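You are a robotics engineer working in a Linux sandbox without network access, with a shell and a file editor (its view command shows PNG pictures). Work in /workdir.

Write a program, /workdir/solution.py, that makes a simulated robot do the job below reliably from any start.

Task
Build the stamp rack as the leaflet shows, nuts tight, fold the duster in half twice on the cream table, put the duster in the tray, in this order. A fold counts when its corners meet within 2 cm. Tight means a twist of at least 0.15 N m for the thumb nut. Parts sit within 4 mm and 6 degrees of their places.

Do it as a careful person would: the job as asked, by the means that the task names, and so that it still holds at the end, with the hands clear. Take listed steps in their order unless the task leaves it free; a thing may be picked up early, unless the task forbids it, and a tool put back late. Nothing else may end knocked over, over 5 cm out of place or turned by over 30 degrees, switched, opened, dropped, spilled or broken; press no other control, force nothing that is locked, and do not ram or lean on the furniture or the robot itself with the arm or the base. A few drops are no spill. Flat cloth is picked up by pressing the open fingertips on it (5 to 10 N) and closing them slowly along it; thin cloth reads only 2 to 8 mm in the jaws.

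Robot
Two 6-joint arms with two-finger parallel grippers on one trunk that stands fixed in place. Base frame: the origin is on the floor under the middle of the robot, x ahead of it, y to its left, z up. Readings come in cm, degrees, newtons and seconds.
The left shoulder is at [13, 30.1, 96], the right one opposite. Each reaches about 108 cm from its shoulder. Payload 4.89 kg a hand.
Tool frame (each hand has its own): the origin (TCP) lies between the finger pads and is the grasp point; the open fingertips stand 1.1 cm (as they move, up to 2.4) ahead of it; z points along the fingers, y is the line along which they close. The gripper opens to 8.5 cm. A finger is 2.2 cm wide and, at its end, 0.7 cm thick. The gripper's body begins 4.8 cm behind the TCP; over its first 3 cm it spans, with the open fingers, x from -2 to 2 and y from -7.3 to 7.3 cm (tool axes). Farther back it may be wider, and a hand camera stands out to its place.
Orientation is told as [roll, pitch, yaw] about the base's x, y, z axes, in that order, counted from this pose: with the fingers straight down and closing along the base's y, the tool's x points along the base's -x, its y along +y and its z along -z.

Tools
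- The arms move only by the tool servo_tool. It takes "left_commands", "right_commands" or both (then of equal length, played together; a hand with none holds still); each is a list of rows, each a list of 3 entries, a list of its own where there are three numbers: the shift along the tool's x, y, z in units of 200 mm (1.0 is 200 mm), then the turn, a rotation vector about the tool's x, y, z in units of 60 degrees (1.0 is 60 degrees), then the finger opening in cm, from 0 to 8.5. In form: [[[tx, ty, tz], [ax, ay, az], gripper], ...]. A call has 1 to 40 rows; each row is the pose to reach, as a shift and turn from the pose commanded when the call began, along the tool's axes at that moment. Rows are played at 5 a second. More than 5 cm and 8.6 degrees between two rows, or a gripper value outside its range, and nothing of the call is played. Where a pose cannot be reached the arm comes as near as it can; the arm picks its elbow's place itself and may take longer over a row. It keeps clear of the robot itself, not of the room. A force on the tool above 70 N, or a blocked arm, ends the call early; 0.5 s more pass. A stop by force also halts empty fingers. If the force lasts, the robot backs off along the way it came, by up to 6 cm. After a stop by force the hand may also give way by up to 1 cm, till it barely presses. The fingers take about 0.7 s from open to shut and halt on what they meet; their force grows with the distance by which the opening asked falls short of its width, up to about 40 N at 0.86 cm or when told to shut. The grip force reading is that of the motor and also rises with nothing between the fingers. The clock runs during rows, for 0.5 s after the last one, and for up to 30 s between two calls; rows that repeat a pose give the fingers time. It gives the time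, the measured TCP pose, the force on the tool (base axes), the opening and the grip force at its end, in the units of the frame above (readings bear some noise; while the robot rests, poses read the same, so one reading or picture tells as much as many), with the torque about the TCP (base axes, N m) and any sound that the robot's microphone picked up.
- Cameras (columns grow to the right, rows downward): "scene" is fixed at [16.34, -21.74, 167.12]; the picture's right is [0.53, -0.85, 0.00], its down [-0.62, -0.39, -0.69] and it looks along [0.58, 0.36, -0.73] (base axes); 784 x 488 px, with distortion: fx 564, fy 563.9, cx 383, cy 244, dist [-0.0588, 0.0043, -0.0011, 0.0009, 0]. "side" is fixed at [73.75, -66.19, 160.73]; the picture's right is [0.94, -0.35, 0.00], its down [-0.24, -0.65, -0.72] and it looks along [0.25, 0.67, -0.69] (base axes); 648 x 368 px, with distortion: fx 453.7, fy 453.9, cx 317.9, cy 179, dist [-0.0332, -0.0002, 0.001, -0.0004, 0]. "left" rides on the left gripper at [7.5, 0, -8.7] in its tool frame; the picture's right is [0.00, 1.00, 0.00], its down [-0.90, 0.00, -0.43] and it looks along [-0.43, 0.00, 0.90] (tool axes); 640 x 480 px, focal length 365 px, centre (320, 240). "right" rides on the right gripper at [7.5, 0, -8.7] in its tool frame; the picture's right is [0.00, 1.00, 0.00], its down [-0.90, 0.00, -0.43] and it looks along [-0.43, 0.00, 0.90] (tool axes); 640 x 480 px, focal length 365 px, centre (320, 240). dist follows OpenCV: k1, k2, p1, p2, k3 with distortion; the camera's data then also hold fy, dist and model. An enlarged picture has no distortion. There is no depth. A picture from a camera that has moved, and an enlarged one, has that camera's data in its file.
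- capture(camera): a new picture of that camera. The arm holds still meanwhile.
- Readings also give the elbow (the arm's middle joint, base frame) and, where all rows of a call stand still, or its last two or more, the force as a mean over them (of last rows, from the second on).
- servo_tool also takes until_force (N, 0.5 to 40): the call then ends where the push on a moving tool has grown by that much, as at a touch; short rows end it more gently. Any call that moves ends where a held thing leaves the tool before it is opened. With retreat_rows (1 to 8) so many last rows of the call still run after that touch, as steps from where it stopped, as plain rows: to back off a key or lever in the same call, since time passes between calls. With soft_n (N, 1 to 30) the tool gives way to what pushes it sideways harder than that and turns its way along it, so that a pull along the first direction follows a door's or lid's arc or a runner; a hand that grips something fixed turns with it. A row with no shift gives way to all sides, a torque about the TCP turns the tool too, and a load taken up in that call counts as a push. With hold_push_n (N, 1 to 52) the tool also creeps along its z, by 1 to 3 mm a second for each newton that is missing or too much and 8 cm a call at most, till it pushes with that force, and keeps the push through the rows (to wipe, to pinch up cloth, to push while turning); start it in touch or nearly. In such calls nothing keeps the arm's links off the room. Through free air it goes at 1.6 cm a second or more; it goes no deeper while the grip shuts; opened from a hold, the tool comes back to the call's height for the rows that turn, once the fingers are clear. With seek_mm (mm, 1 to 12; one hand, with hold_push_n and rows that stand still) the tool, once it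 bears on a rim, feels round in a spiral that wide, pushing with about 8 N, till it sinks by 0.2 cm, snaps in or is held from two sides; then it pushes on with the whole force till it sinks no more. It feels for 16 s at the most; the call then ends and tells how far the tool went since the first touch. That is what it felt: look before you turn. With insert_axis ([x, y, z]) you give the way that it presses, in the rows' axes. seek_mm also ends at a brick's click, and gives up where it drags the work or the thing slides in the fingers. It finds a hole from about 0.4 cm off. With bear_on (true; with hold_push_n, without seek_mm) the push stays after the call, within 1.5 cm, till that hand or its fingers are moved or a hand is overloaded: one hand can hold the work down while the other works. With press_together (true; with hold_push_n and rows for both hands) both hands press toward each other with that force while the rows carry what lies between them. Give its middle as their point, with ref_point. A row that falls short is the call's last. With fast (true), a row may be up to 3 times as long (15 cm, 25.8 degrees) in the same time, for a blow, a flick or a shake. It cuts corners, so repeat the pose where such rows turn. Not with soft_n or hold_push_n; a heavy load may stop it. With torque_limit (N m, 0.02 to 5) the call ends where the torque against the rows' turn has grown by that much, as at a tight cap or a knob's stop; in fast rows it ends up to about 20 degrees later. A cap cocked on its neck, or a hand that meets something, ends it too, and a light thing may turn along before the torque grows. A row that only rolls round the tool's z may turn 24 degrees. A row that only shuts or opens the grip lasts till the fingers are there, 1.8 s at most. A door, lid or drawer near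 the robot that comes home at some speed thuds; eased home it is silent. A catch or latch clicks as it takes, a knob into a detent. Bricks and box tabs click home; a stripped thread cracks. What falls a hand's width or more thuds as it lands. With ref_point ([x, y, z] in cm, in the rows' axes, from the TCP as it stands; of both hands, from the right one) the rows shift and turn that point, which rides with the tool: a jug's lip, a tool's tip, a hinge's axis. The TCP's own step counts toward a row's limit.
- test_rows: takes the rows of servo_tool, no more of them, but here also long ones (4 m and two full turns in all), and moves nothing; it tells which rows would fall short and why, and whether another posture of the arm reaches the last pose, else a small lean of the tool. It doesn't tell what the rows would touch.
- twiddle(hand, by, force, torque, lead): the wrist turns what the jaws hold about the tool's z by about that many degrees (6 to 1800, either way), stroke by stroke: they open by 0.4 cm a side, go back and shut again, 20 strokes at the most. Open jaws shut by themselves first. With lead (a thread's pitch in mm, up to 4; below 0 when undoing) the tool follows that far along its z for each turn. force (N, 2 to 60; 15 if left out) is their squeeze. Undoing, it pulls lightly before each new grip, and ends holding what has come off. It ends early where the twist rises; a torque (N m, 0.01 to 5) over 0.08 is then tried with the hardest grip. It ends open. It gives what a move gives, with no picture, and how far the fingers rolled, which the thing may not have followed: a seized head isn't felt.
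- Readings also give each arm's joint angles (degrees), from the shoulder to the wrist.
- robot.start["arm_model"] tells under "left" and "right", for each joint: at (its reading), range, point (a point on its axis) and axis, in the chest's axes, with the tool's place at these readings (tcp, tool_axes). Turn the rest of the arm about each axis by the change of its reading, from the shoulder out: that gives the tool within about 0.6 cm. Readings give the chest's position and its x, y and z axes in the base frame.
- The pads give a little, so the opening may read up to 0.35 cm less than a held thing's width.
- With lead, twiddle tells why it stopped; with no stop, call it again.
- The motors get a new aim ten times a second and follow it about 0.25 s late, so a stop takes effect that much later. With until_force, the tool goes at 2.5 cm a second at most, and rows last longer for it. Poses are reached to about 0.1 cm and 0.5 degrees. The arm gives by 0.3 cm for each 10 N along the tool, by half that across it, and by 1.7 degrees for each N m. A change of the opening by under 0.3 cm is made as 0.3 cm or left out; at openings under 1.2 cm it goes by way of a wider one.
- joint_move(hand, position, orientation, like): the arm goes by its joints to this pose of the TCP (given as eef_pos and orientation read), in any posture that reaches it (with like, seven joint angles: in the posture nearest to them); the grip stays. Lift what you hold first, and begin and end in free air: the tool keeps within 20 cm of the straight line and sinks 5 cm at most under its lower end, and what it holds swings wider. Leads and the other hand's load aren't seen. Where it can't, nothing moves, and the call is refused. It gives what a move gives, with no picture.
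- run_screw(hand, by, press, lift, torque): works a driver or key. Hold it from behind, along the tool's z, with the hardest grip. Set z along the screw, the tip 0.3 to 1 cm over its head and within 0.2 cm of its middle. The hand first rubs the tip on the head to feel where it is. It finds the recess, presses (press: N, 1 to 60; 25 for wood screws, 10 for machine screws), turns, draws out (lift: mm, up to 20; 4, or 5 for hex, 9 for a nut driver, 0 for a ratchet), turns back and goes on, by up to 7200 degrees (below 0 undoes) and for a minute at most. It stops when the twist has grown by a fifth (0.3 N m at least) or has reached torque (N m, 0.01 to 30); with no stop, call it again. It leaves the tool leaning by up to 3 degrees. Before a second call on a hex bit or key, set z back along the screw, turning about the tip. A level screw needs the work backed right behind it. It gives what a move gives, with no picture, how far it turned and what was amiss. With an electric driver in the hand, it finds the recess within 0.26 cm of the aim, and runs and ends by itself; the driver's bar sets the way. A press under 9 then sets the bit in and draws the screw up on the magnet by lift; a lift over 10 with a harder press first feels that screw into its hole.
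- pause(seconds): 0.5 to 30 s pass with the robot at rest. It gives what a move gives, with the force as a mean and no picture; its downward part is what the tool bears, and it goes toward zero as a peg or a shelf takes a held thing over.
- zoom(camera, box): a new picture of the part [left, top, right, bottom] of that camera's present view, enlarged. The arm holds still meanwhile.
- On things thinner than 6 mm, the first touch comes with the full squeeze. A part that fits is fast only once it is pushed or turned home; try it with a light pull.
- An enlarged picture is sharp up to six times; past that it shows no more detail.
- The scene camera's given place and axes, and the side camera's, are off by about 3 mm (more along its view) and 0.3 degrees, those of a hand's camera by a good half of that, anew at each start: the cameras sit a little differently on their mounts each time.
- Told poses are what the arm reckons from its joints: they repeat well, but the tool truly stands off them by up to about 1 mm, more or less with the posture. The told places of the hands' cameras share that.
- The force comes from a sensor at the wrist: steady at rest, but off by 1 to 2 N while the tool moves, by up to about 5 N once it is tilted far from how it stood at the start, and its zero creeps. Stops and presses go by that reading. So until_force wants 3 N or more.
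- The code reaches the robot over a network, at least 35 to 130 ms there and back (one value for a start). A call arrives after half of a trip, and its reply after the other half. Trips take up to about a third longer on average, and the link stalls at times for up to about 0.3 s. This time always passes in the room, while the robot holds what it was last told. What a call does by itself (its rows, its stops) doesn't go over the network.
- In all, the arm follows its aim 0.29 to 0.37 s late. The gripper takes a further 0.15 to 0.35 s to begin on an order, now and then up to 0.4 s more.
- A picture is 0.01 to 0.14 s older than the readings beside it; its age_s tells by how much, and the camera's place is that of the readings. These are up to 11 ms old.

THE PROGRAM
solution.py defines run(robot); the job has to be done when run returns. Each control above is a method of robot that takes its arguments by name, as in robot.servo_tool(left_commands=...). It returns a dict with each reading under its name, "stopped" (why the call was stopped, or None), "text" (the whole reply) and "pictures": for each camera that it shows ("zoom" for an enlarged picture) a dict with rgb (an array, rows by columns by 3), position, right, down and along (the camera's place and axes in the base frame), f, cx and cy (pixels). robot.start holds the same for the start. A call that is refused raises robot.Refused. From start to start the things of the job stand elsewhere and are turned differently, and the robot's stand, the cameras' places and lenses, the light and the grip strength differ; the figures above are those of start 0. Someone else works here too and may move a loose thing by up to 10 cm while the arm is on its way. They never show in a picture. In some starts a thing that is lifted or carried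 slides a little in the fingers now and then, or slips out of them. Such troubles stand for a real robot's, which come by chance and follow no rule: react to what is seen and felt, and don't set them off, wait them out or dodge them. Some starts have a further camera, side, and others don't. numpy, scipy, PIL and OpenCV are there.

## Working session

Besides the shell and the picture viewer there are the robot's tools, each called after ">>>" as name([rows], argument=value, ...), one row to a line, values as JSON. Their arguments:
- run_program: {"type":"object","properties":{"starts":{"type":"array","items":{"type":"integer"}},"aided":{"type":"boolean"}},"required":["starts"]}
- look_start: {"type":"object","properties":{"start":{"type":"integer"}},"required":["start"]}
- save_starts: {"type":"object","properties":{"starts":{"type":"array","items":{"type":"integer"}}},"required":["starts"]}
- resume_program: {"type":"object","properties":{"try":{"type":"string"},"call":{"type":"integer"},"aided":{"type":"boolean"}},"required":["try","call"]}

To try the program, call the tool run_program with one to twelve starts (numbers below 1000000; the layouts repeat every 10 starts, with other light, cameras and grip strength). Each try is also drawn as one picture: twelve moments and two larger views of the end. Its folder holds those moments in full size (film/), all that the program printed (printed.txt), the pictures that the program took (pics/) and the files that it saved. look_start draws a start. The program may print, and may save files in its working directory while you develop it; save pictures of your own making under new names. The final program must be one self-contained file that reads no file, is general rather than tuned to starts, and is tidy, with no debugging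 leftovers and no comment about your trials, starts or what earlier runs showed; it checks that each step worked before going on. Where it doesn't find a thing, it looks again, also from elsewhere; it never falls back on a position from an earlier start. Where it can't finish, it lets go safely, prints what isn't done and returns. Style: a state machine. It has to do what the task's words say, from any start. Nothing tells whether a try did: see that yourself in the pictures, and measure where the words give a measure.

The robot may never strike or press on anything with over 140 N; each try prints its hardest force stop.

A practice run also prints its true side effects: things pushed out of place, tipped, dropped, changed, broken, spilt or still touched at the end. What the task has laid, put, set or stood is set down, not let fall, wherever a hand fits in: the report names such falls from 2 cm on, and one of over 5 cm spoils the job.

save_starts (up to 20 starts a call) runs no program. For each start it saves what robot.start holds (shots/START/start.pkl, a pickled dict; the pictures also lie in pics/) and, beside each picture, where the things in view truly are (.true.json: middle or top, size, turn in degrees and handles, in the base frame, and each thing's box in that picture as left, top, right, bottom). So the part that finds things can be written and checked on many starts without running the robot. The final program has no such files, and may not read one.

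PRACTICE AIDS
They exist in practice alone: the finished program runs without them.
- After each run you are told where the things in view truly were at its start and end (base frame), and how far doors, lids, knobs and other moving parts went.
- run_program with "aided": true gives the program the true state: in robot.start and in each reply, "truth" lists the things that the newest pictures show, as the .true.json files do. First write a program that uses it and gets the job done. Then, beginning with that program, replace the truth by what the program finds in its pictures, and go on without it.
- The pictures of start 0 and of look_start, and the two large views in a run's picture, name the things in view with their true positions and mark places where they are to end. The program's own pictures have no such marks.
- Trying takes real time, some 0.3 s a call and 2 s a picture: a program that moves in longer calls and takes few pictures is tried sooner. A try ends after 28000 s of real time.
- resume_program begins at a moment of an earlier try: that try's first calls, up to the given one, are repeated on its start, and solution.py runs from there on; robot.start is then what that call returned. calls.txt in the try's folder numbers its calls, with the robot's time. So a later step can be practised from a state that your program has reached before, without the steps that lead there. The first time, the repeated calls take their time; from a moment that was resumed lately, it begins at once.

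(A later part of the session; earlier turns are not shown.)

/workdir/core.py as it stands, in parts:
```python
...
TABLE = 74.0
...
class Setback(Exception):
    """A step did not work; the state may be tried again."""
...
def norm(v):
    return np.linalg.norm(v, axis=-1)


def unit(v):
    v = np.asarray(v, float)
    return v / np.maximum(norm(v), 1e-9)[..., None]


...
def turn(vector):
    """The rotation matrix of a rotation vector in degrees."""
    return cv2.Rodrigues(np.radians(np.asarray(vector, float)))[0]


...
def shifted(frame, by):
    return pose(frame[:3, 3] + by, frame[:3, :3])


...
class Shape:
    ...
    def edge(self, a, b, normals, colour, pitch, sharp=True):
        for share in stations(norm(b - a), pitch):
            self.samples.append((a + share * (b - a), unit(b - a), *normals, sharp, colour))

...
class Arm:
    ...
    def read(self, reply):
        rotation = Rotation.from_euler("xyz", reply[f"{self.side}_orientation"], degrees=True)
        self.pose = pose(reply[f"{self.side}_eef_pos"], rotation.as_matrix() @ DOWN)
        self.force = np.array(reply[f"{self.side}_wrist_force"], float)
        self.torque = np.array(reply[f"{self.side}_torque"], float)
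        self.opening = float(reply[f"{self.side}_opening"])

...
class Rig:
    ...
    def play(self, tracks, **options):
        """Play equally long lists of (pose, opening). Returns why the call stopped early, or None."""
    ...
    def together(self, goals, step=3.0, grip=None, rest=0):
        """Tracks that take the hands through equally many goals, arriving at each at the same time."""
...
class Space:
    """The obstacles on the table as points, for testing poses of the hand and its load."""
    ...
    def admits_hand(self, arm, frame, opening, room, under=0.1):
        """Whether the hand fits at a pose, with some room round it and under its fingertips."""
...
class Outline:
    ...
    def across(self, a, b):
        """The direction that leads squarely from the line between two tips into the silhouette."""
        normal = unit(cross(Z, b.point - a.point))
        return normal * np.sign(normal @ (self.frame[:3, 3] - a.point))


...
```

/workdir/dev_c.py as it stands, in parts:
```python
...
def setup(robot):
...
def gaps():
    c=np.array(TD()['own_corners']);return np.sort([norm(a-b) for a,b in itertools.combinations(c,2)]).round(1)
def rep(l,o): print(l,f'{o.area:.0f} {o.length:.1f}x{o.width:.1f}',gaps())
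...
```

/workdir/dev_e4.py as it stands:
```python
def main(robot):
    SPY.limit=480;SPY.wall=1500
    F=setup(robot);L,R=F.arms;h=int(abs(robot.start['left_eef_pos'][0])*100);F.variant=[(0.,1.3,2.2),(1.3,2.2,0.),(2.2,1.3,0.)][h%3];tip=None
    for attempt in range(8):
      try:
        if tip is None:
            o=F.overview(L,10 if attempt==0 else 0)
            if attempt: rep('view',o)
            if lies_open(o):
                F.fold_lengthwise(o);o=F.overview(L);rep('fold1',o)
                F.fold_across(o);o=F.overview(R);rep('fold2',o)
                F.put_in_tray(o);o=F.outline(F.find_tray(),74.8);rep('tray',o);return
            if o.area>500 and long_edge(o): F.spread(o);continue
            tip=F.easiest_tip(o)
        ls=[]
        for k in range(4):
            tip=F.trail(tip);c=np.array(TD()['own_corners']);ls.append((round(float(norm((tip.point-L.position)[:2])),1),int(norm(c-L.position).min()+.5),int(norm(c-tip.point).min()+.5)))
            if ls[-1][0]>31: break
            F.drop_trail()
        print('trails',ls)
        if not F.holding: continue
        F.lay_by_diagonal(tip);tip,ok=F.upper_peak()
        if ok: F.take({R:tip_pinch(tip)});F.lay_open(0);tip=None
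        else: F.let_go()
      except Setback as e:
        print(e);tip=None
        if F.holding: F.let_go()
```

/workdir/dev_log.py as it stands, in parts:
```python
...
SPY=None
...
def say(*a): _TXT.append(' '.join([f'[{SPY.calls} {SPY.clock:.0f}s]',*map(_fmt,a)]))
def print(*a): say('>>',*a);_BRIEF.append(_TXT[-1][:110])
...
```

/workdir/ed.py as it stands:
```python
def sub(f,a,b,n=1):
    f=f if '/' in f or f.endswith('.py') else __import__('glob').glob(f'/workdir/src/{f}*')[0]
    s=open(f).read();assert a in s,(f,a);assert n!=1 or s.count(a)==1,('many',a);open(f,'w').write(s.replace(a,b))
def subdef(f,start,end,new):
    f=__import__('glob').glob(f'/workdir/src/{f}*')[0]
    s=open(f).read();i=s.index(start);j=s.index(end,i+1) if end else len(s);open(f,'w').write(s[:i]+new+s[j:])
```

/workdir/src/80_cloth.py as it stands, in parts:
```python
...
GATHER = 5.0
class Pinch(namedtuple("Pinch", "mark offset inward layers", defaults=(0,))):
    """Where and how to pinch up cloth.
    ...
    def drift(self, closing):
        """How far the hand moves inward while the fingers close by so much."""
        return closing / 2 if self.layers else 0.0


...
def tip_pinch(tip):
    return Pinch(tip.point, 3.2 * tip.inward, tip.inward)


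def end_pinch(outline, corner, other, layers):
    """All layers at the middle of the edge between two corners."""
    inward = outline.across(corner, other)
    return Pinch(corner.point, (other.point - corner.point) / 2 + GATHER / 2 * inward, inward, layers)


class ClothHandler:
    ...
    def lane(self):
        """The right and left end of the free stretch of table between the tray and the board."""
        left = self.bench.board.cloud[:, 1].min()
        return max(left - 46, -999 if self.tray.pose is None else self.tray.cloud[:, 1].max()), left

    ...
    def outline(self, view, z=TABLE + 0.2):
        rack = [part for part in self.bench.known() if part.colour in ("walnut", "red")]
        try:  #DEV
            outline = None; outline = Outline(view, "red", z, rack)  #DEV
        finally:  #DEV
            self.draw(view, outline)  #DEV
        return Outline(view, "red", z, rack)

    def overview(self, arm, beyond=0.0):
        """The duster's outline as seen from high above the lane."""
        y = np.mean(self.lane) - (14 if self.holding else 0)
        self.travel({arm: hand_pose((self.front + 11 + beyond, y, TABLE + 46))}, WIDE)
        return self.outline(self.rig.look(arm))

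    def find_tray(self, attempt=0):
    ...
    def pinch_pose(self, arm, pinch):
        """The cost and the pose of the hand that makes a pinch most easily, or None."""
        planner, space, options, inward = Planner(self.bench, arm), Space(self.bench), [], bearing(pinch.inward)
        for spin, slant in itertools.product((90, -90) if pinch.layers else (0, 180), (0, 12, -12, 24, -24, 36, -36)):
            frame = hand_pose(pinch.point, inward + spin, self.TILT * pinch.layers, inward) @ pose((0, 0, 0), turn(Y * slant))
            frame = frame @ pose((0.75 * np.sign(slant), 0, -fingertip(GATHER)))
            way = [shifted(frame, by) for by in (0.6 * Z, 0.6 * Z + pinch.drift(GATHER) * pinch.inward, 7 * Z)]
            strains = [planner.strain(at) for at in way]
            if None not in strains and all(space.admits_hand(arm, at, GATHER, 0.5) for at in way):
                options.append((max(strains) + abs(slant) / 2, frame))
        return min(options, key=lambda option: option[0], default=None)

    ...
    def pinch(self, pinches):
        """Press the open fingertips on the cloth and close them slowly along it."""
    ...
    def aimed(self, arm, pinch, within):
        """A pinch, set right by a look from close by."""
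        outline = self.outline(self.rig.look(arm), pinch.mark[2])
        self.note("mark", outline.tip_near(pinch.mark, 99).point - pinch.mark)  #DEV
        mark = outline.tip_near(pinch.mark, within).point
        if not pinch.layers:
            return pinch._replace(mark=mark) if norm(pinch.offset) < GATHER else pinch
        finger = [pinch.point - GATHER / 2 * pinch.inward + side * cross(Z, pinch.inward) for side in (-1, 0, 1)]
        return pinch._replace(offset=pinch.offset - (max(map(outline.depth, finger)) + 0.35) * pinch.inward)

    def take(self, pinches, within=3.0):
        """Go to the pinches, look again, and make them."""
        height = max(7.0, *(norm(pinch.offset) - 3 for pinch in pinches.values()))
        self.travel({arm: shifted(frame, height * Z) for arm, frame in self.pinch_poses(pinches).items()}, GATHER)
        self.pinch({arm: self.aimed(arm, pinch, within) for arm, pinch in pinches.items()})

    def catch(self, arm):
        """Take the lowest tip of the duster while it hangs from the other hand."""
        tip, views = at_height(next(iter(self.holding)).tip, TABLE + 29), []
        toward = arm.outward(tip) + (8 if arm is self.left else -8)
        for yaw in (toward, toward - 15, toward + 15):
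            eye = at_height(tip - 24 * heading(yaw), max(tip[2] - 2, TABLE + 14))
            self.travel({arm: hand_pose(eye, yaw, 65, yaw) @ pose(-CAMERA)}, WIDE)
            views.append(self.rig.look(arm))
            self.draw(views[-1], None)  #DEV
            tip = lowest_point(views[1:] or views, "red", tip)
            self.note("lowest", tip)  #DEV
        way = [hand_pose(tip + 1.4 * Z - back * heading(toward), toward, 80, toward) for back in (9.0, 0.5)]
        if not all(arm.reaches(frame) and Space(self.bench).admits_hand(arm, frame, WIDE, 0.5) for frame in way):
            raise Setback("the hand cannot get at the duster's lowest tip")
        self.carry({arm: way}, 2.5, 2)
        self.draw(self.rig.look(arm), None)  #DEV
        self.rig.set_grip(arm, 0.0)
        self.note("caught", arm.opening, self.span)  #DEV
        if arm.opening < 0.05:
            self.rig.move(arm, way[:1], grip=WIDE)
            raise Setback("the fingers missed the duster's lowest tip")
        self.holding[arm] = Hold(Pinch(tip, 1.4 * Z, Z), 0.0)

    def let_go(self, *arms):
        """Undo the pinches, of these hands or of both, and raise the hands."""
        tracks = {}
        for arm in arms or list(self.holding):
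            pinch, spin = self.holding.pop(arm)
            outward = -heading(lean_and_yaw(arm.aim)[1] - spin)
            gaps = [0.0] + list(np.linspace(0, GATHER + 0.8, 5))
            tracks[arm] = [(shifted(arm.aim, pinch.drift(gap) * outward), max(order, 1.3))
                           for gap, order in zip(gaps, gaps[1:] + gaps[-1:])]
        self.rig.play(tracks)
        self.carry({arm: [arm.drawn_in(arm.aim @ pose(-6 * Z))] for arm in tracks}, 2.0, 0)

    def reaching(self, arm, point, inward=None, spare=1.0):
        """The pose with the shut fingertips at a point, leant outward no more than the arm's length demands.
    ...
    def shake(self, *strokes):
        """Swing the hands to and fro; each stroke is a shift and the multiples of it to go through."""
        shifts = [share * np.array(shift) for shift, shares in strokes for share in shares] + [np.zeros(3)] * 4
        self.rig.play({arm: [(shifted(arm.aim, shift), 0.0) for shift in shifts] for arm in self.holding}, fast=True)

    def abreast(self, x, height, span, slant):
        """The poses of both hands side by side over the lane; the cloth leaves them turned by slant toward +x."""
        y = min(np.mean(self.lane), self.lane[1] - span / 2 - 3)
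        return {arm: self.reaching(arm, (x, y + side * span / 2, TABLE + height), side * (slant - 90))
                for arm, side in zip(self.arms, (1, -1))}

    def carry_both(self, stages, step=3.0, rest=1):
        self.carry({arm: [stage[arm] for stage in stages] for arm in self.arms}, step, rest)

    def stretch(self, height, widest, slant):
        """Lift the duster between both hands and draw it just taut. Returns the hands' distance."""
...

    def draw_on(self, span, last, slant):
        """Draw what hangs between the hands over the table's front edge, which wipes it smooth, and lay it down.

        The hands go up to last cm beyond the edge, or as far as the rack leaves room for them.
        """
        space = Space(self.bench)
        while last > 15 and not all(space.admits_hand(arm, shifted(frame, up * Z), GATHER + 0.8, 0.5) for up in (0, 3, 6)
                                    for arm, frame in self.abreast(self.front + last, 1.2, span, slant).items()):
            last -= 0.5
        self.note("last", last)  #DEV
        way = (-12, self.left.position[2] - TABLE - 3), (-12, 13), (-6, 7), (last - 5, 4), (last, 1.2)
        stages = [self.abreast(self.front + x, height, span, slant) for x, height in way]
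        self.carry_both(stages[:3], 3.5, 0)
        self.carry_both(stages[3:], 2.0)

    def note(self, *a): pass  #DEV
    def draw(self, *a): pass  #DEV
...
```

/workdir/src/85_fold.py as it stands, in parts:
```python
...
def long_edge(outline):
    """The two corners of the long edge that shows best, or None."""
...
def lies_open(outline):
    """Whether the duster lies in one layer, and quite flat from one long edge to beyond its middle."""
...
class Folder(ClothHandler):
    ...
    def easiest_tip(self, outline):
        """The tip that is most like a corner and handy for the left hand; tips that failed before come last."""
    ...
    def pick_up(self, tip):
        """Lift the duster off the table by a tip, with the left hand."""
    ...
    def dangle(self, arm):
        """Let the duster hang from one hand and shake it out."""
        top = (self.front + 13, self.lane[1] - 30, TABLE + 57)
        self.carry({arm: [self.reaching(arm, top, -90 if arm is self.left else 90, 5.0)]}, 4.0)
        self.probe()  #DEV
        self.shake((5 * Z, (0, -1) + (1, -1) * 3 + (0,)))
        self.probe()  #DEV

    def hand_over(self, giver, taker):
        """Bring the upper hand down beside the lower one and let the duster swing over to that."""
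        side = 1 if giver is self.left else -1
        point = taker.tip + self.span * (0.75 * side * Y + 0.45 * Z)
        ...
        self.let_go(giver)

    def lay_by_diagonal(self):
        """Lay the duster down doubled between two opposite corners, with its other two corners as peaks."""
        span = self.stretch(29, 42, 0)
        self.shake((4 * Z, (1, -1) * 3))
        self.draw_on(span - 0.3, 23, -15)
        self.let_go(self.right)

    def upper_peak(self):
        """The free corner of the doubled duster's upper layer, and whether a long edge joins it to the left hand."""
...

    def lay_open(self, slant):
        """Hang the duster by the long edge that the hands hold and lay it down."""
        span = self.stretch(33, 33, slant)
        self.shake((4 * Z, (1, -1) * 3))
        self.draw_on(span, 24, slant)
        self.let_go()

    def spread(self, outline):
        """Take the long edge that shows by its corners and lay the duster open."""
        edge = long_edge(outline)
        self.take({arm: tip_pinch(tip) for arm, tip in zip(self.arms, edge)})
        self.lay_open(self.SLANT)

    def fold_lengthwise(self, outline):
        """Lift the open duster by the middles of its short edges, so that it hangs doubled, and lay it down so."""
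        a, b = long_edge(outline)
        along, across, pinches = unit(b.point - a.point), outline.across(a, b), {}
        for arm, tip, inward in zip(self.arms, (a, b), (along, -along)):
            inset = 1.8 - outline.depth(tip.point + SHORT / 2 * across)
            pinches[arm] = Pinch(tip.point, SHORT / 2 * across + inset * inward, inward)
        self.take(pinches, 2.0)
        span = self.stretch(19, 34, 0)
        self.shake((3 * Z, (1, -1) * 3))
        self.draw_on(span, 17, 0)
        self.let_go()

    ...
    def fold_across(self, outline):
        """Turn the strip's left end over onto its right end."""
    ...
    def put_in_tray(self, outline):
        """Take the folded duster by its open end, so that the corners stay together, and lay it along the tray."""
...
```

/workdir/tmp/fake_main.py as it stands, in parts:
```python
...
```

View /workdir/tmp/a.png

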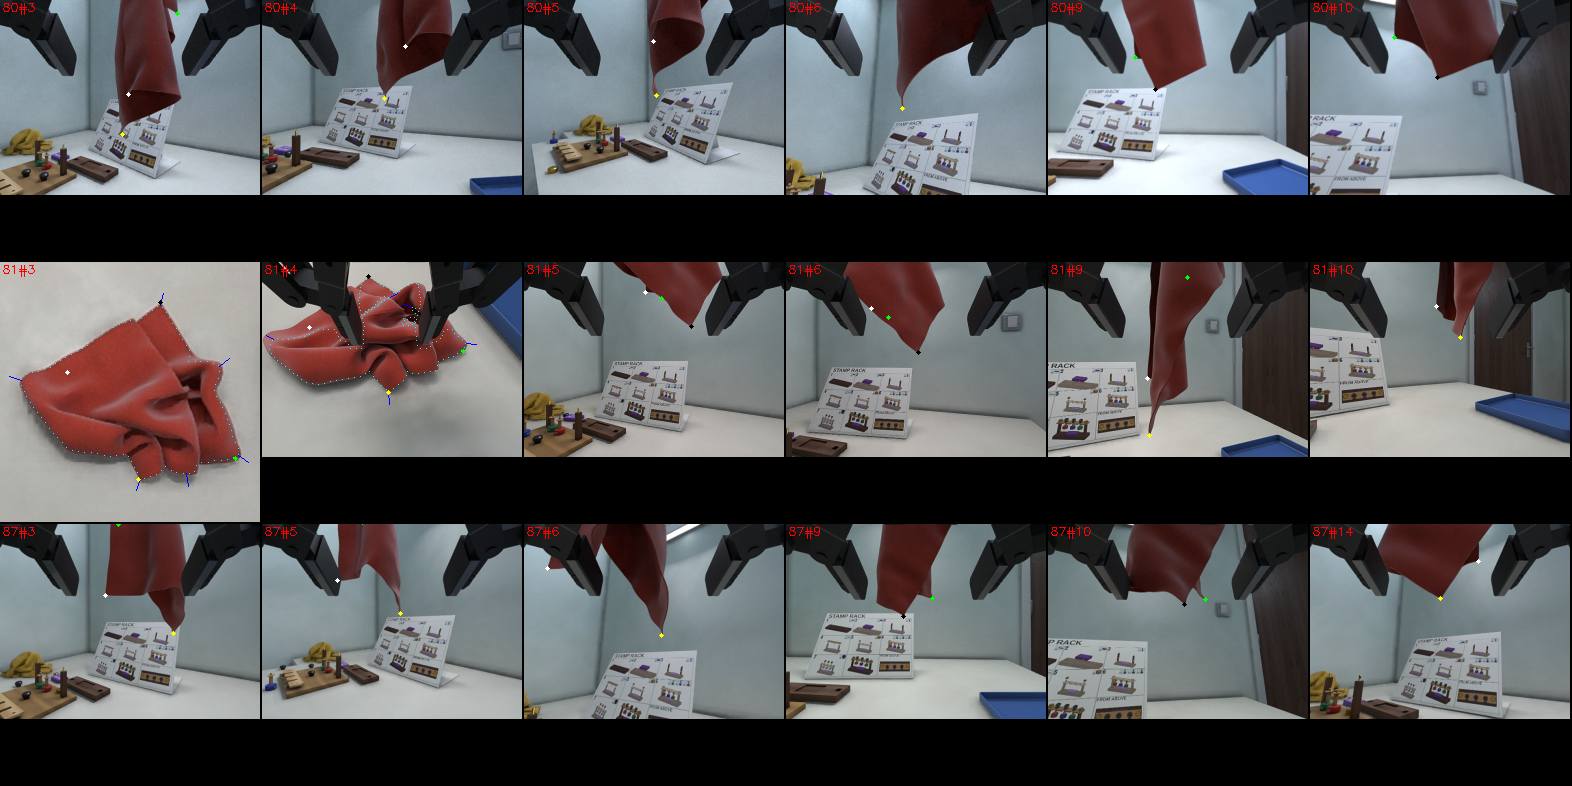

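```bash
cd /workdir && export PYTHONPATH=$PYTHONPATH:/workdir
python3 - <<'E'
from ed import *
sub('80','TABLE + 29), []','TABLE + 36), []')
subdef('80','    def abreast(self','    def carry_both','''    def abreast(self, x, height, span):
        """The poses of both hands side by side over the lane."""
        y = min(np.mean(self.lane), self.lane[1] - span / 2 - 3)
        return {arm: self.reaching(arm, (x, y + side * span / 2, TABLE + height),
                                   0 if self.holding[arm].pinch.layers or 3.3 < norm(self.holding[arm].pinch.offset) < 4 else -90 * side)
                for arm, side in zip(self.arms, (1, -1))}

''')
subdef('80','    def draw_on(self','    def note(self','''    def draw_on(self, span, farthest):
        """Draw what hangs between the hands over the table's front edge, which wipes it smooth, and lay it down.

        The hands go so many cm beyond the edge, or as far as the rack and the tray leave room for them.
        """
        space = Space(self.bench)
        for last, low in itertools.product(np.arange(farthest, 14, -0.5), (1.2, 2.8)):
            if all(space.admits_hand(arm, shifted(frame, up * Z), GATHER + 0.8, 0.7) for up in (0, 3, 6)
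                   for arm, frame in self.abreast(self.front + last, low, span).items()):
                break
        else:
            raise Setback("there is no room to lay the duster down")
        self.note("last", last, low)  #DEV
        way = (-12, self.left.tip[2] - TABLE - 1), (-12, 13), (-6, 7), (last - 5, 4), (last, low)
        stages = [self.abreast(self.front + x, height, span) for x, height in way]
        self.carry_both(stages[:3], 3.5, 0)
        self.carry_both(stages[3:], 2.0)

''')
s=open('src/80_cloth.py').read().replace(', slant)',')').replace('turn(Y * slant)','turn(Y * slant)');open('src/80_cloth.py','w').write(s)
sub('80','pinch.drift(gap) * outward','pinch.drift(gap) * (pinch.layers > 1) * outward')
sub('80','''def end_pinch(''','''def corner_pinch(tip, depth):
    return Pinch(tip.point, (depth - GATHER / 2) * tip.inward, tip.inward, 1)


def end_pinch(''')
sub('80','''        if not pinch.layers:
            return pinch._replace(mark''','''        if pinch.layers < 2:
            return pinch._replace(mark''')
s=open('src/85_fold.py').read()
for a,b in (('self.stretch(29, 42, 0)','self.stretch(29, 42)'),('span - 0.3, 23, -15','span - 0.3, 22'),('def lay_open(self, slant)','def lay_open(self)'),('self.stretch(33, 33, slant)','self.stretch(33, 35)'),('span, 24, slant','span, 25'),('self.stretch(19, 34, 0)','self.stretch(19, 34)'),('span, 17, 0','span, 17'),('self.lay_open(self.SLANT)','self.lay_open()'),('        self.shake((4 * Z, (1, -1) * 3))\n',''),('        self.shake((3 * Z, (1, -1) * 3))\n',''),('''        self.shake((5 * Z, (0, -1) + (1, -1) * 3 + (0,)))
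        self.probe()  #DEV
''',''),('{arm: tip_pinch(tip) for arm, tip in zip(self.arms, edge)}','{arm: self.PINCH(tip, other, outline) for arm, tip, other in zip(self.arms, edge, edge[::-1])}')):
    assert a in s,a;s=s.replace(a,b)
open('src/85_fold.py','w').write(s)
E
grep -n "slant" src/80_cloth.py
cat > dev_e5.py <<'E'
def main(robot):
    SPY.limit=520;SPY.wall=1300
    F=setup(robot);L,R=F.arms;h=int(abs(robot.start['left_eef_pos'][0])*100);F.variant=[(0.,1.3),(1.3,2.2),(2.2,0.)][h%3];tip=None;n=h//3
    def PINCH(tip,other,o):
        if n%3<2: return corner_pinch(tip,3.+n%3)
        a=o.across(tip,other);return Pinch(tip.point,3.1*unit(other.point-tip.point)+1.5*a,a)
    F.PINCH=PINCH
    for attempt in range(12):
      try:
        if tip is None:
            o=F.overview(L,10 if attempt==0 else 0)
            if attempt: rep(f'view{n%3}',o);n+=1
            if lies_open(o) and gaps()[0]>18:
                F.fold_lengthwise(o);o=F.overview(L);rep('fold1',o)
                F.fold_across(o);o=F.overview(R);rep('fold2',o)
                F.put_in_tray(o);o=F.outline(F.find_tray(),74.8);rep('tray',o);return
            if o.area>500 and long_edge(o): F.spread(o);continue
            tip=F.easiest_tip(o)
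        ls=[];F.pick_up(tip);a,b=L,R
        for k in range(8):
            F.dangle(a)
            if k>1: F.shake((7*Y,(1,1,-1,-1)*3));F.probe()
            try: F.catch(b)
            except Slipped: raise
            except Setback as e: ls.append(str(e)[4:20]);continue
            ls.append(round(float(F.span),1))
            if F.span>34.5 and k: break
            F.hand_over(a,b);a,b=b,a
        say('hangs',ls)
        if len(F.holding)<2: return
        F.lay_by_diagonal();tip,ok=F.upper_peak()
        if ok: F.take({R:corner_pinch(tip,3.+n%3/2)});F.lay_open();tip=None
        else: F.let_go()
      except Setback as e:
        print(e);tip=None
        if F.holding:
            F.rig.play(F.rig.together({a:[F.reaching(a,(F.front+16,F.lane[1]-(8 if a is L else 34),TABLE+4))] for a in F.holding}));F.let_go()
E
sed -i 's/^for F.SLANT.*/F.PINCH=lambda t,*a:S.corner_pinch(t,3.);o=use("028_start72",16);F.spread(o)/' tmp/fake_main.py
python3 build.py dev_log.py dev_c.py dev_e5.py && python3 tmp/fake.py | tail
```

```text
117:        for spin, slant in itertools.product((90, -90) if pinch.layers else (0, 180), (0, 12, -12, 24, -24, 36, -36)):
118:            frame = hand_pose(pinch.point, inward + spin, self.TILT * pinch.layers, inward) @ pose((0, 0, 0), turn(Y * slant))
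119:            frame = frame @ pose((0.75 * np.sign(slant), 0, -fingertip(GATHER)))
123:                options.append((max(strains) + abs(slant) / 2, frame))
[ 72.29  25.5  104.89]
['[0 0s] last 21.00 2.80', '[0 0s] last 21.00 1.20', '[0 0s] last 17.00 1.20']
```

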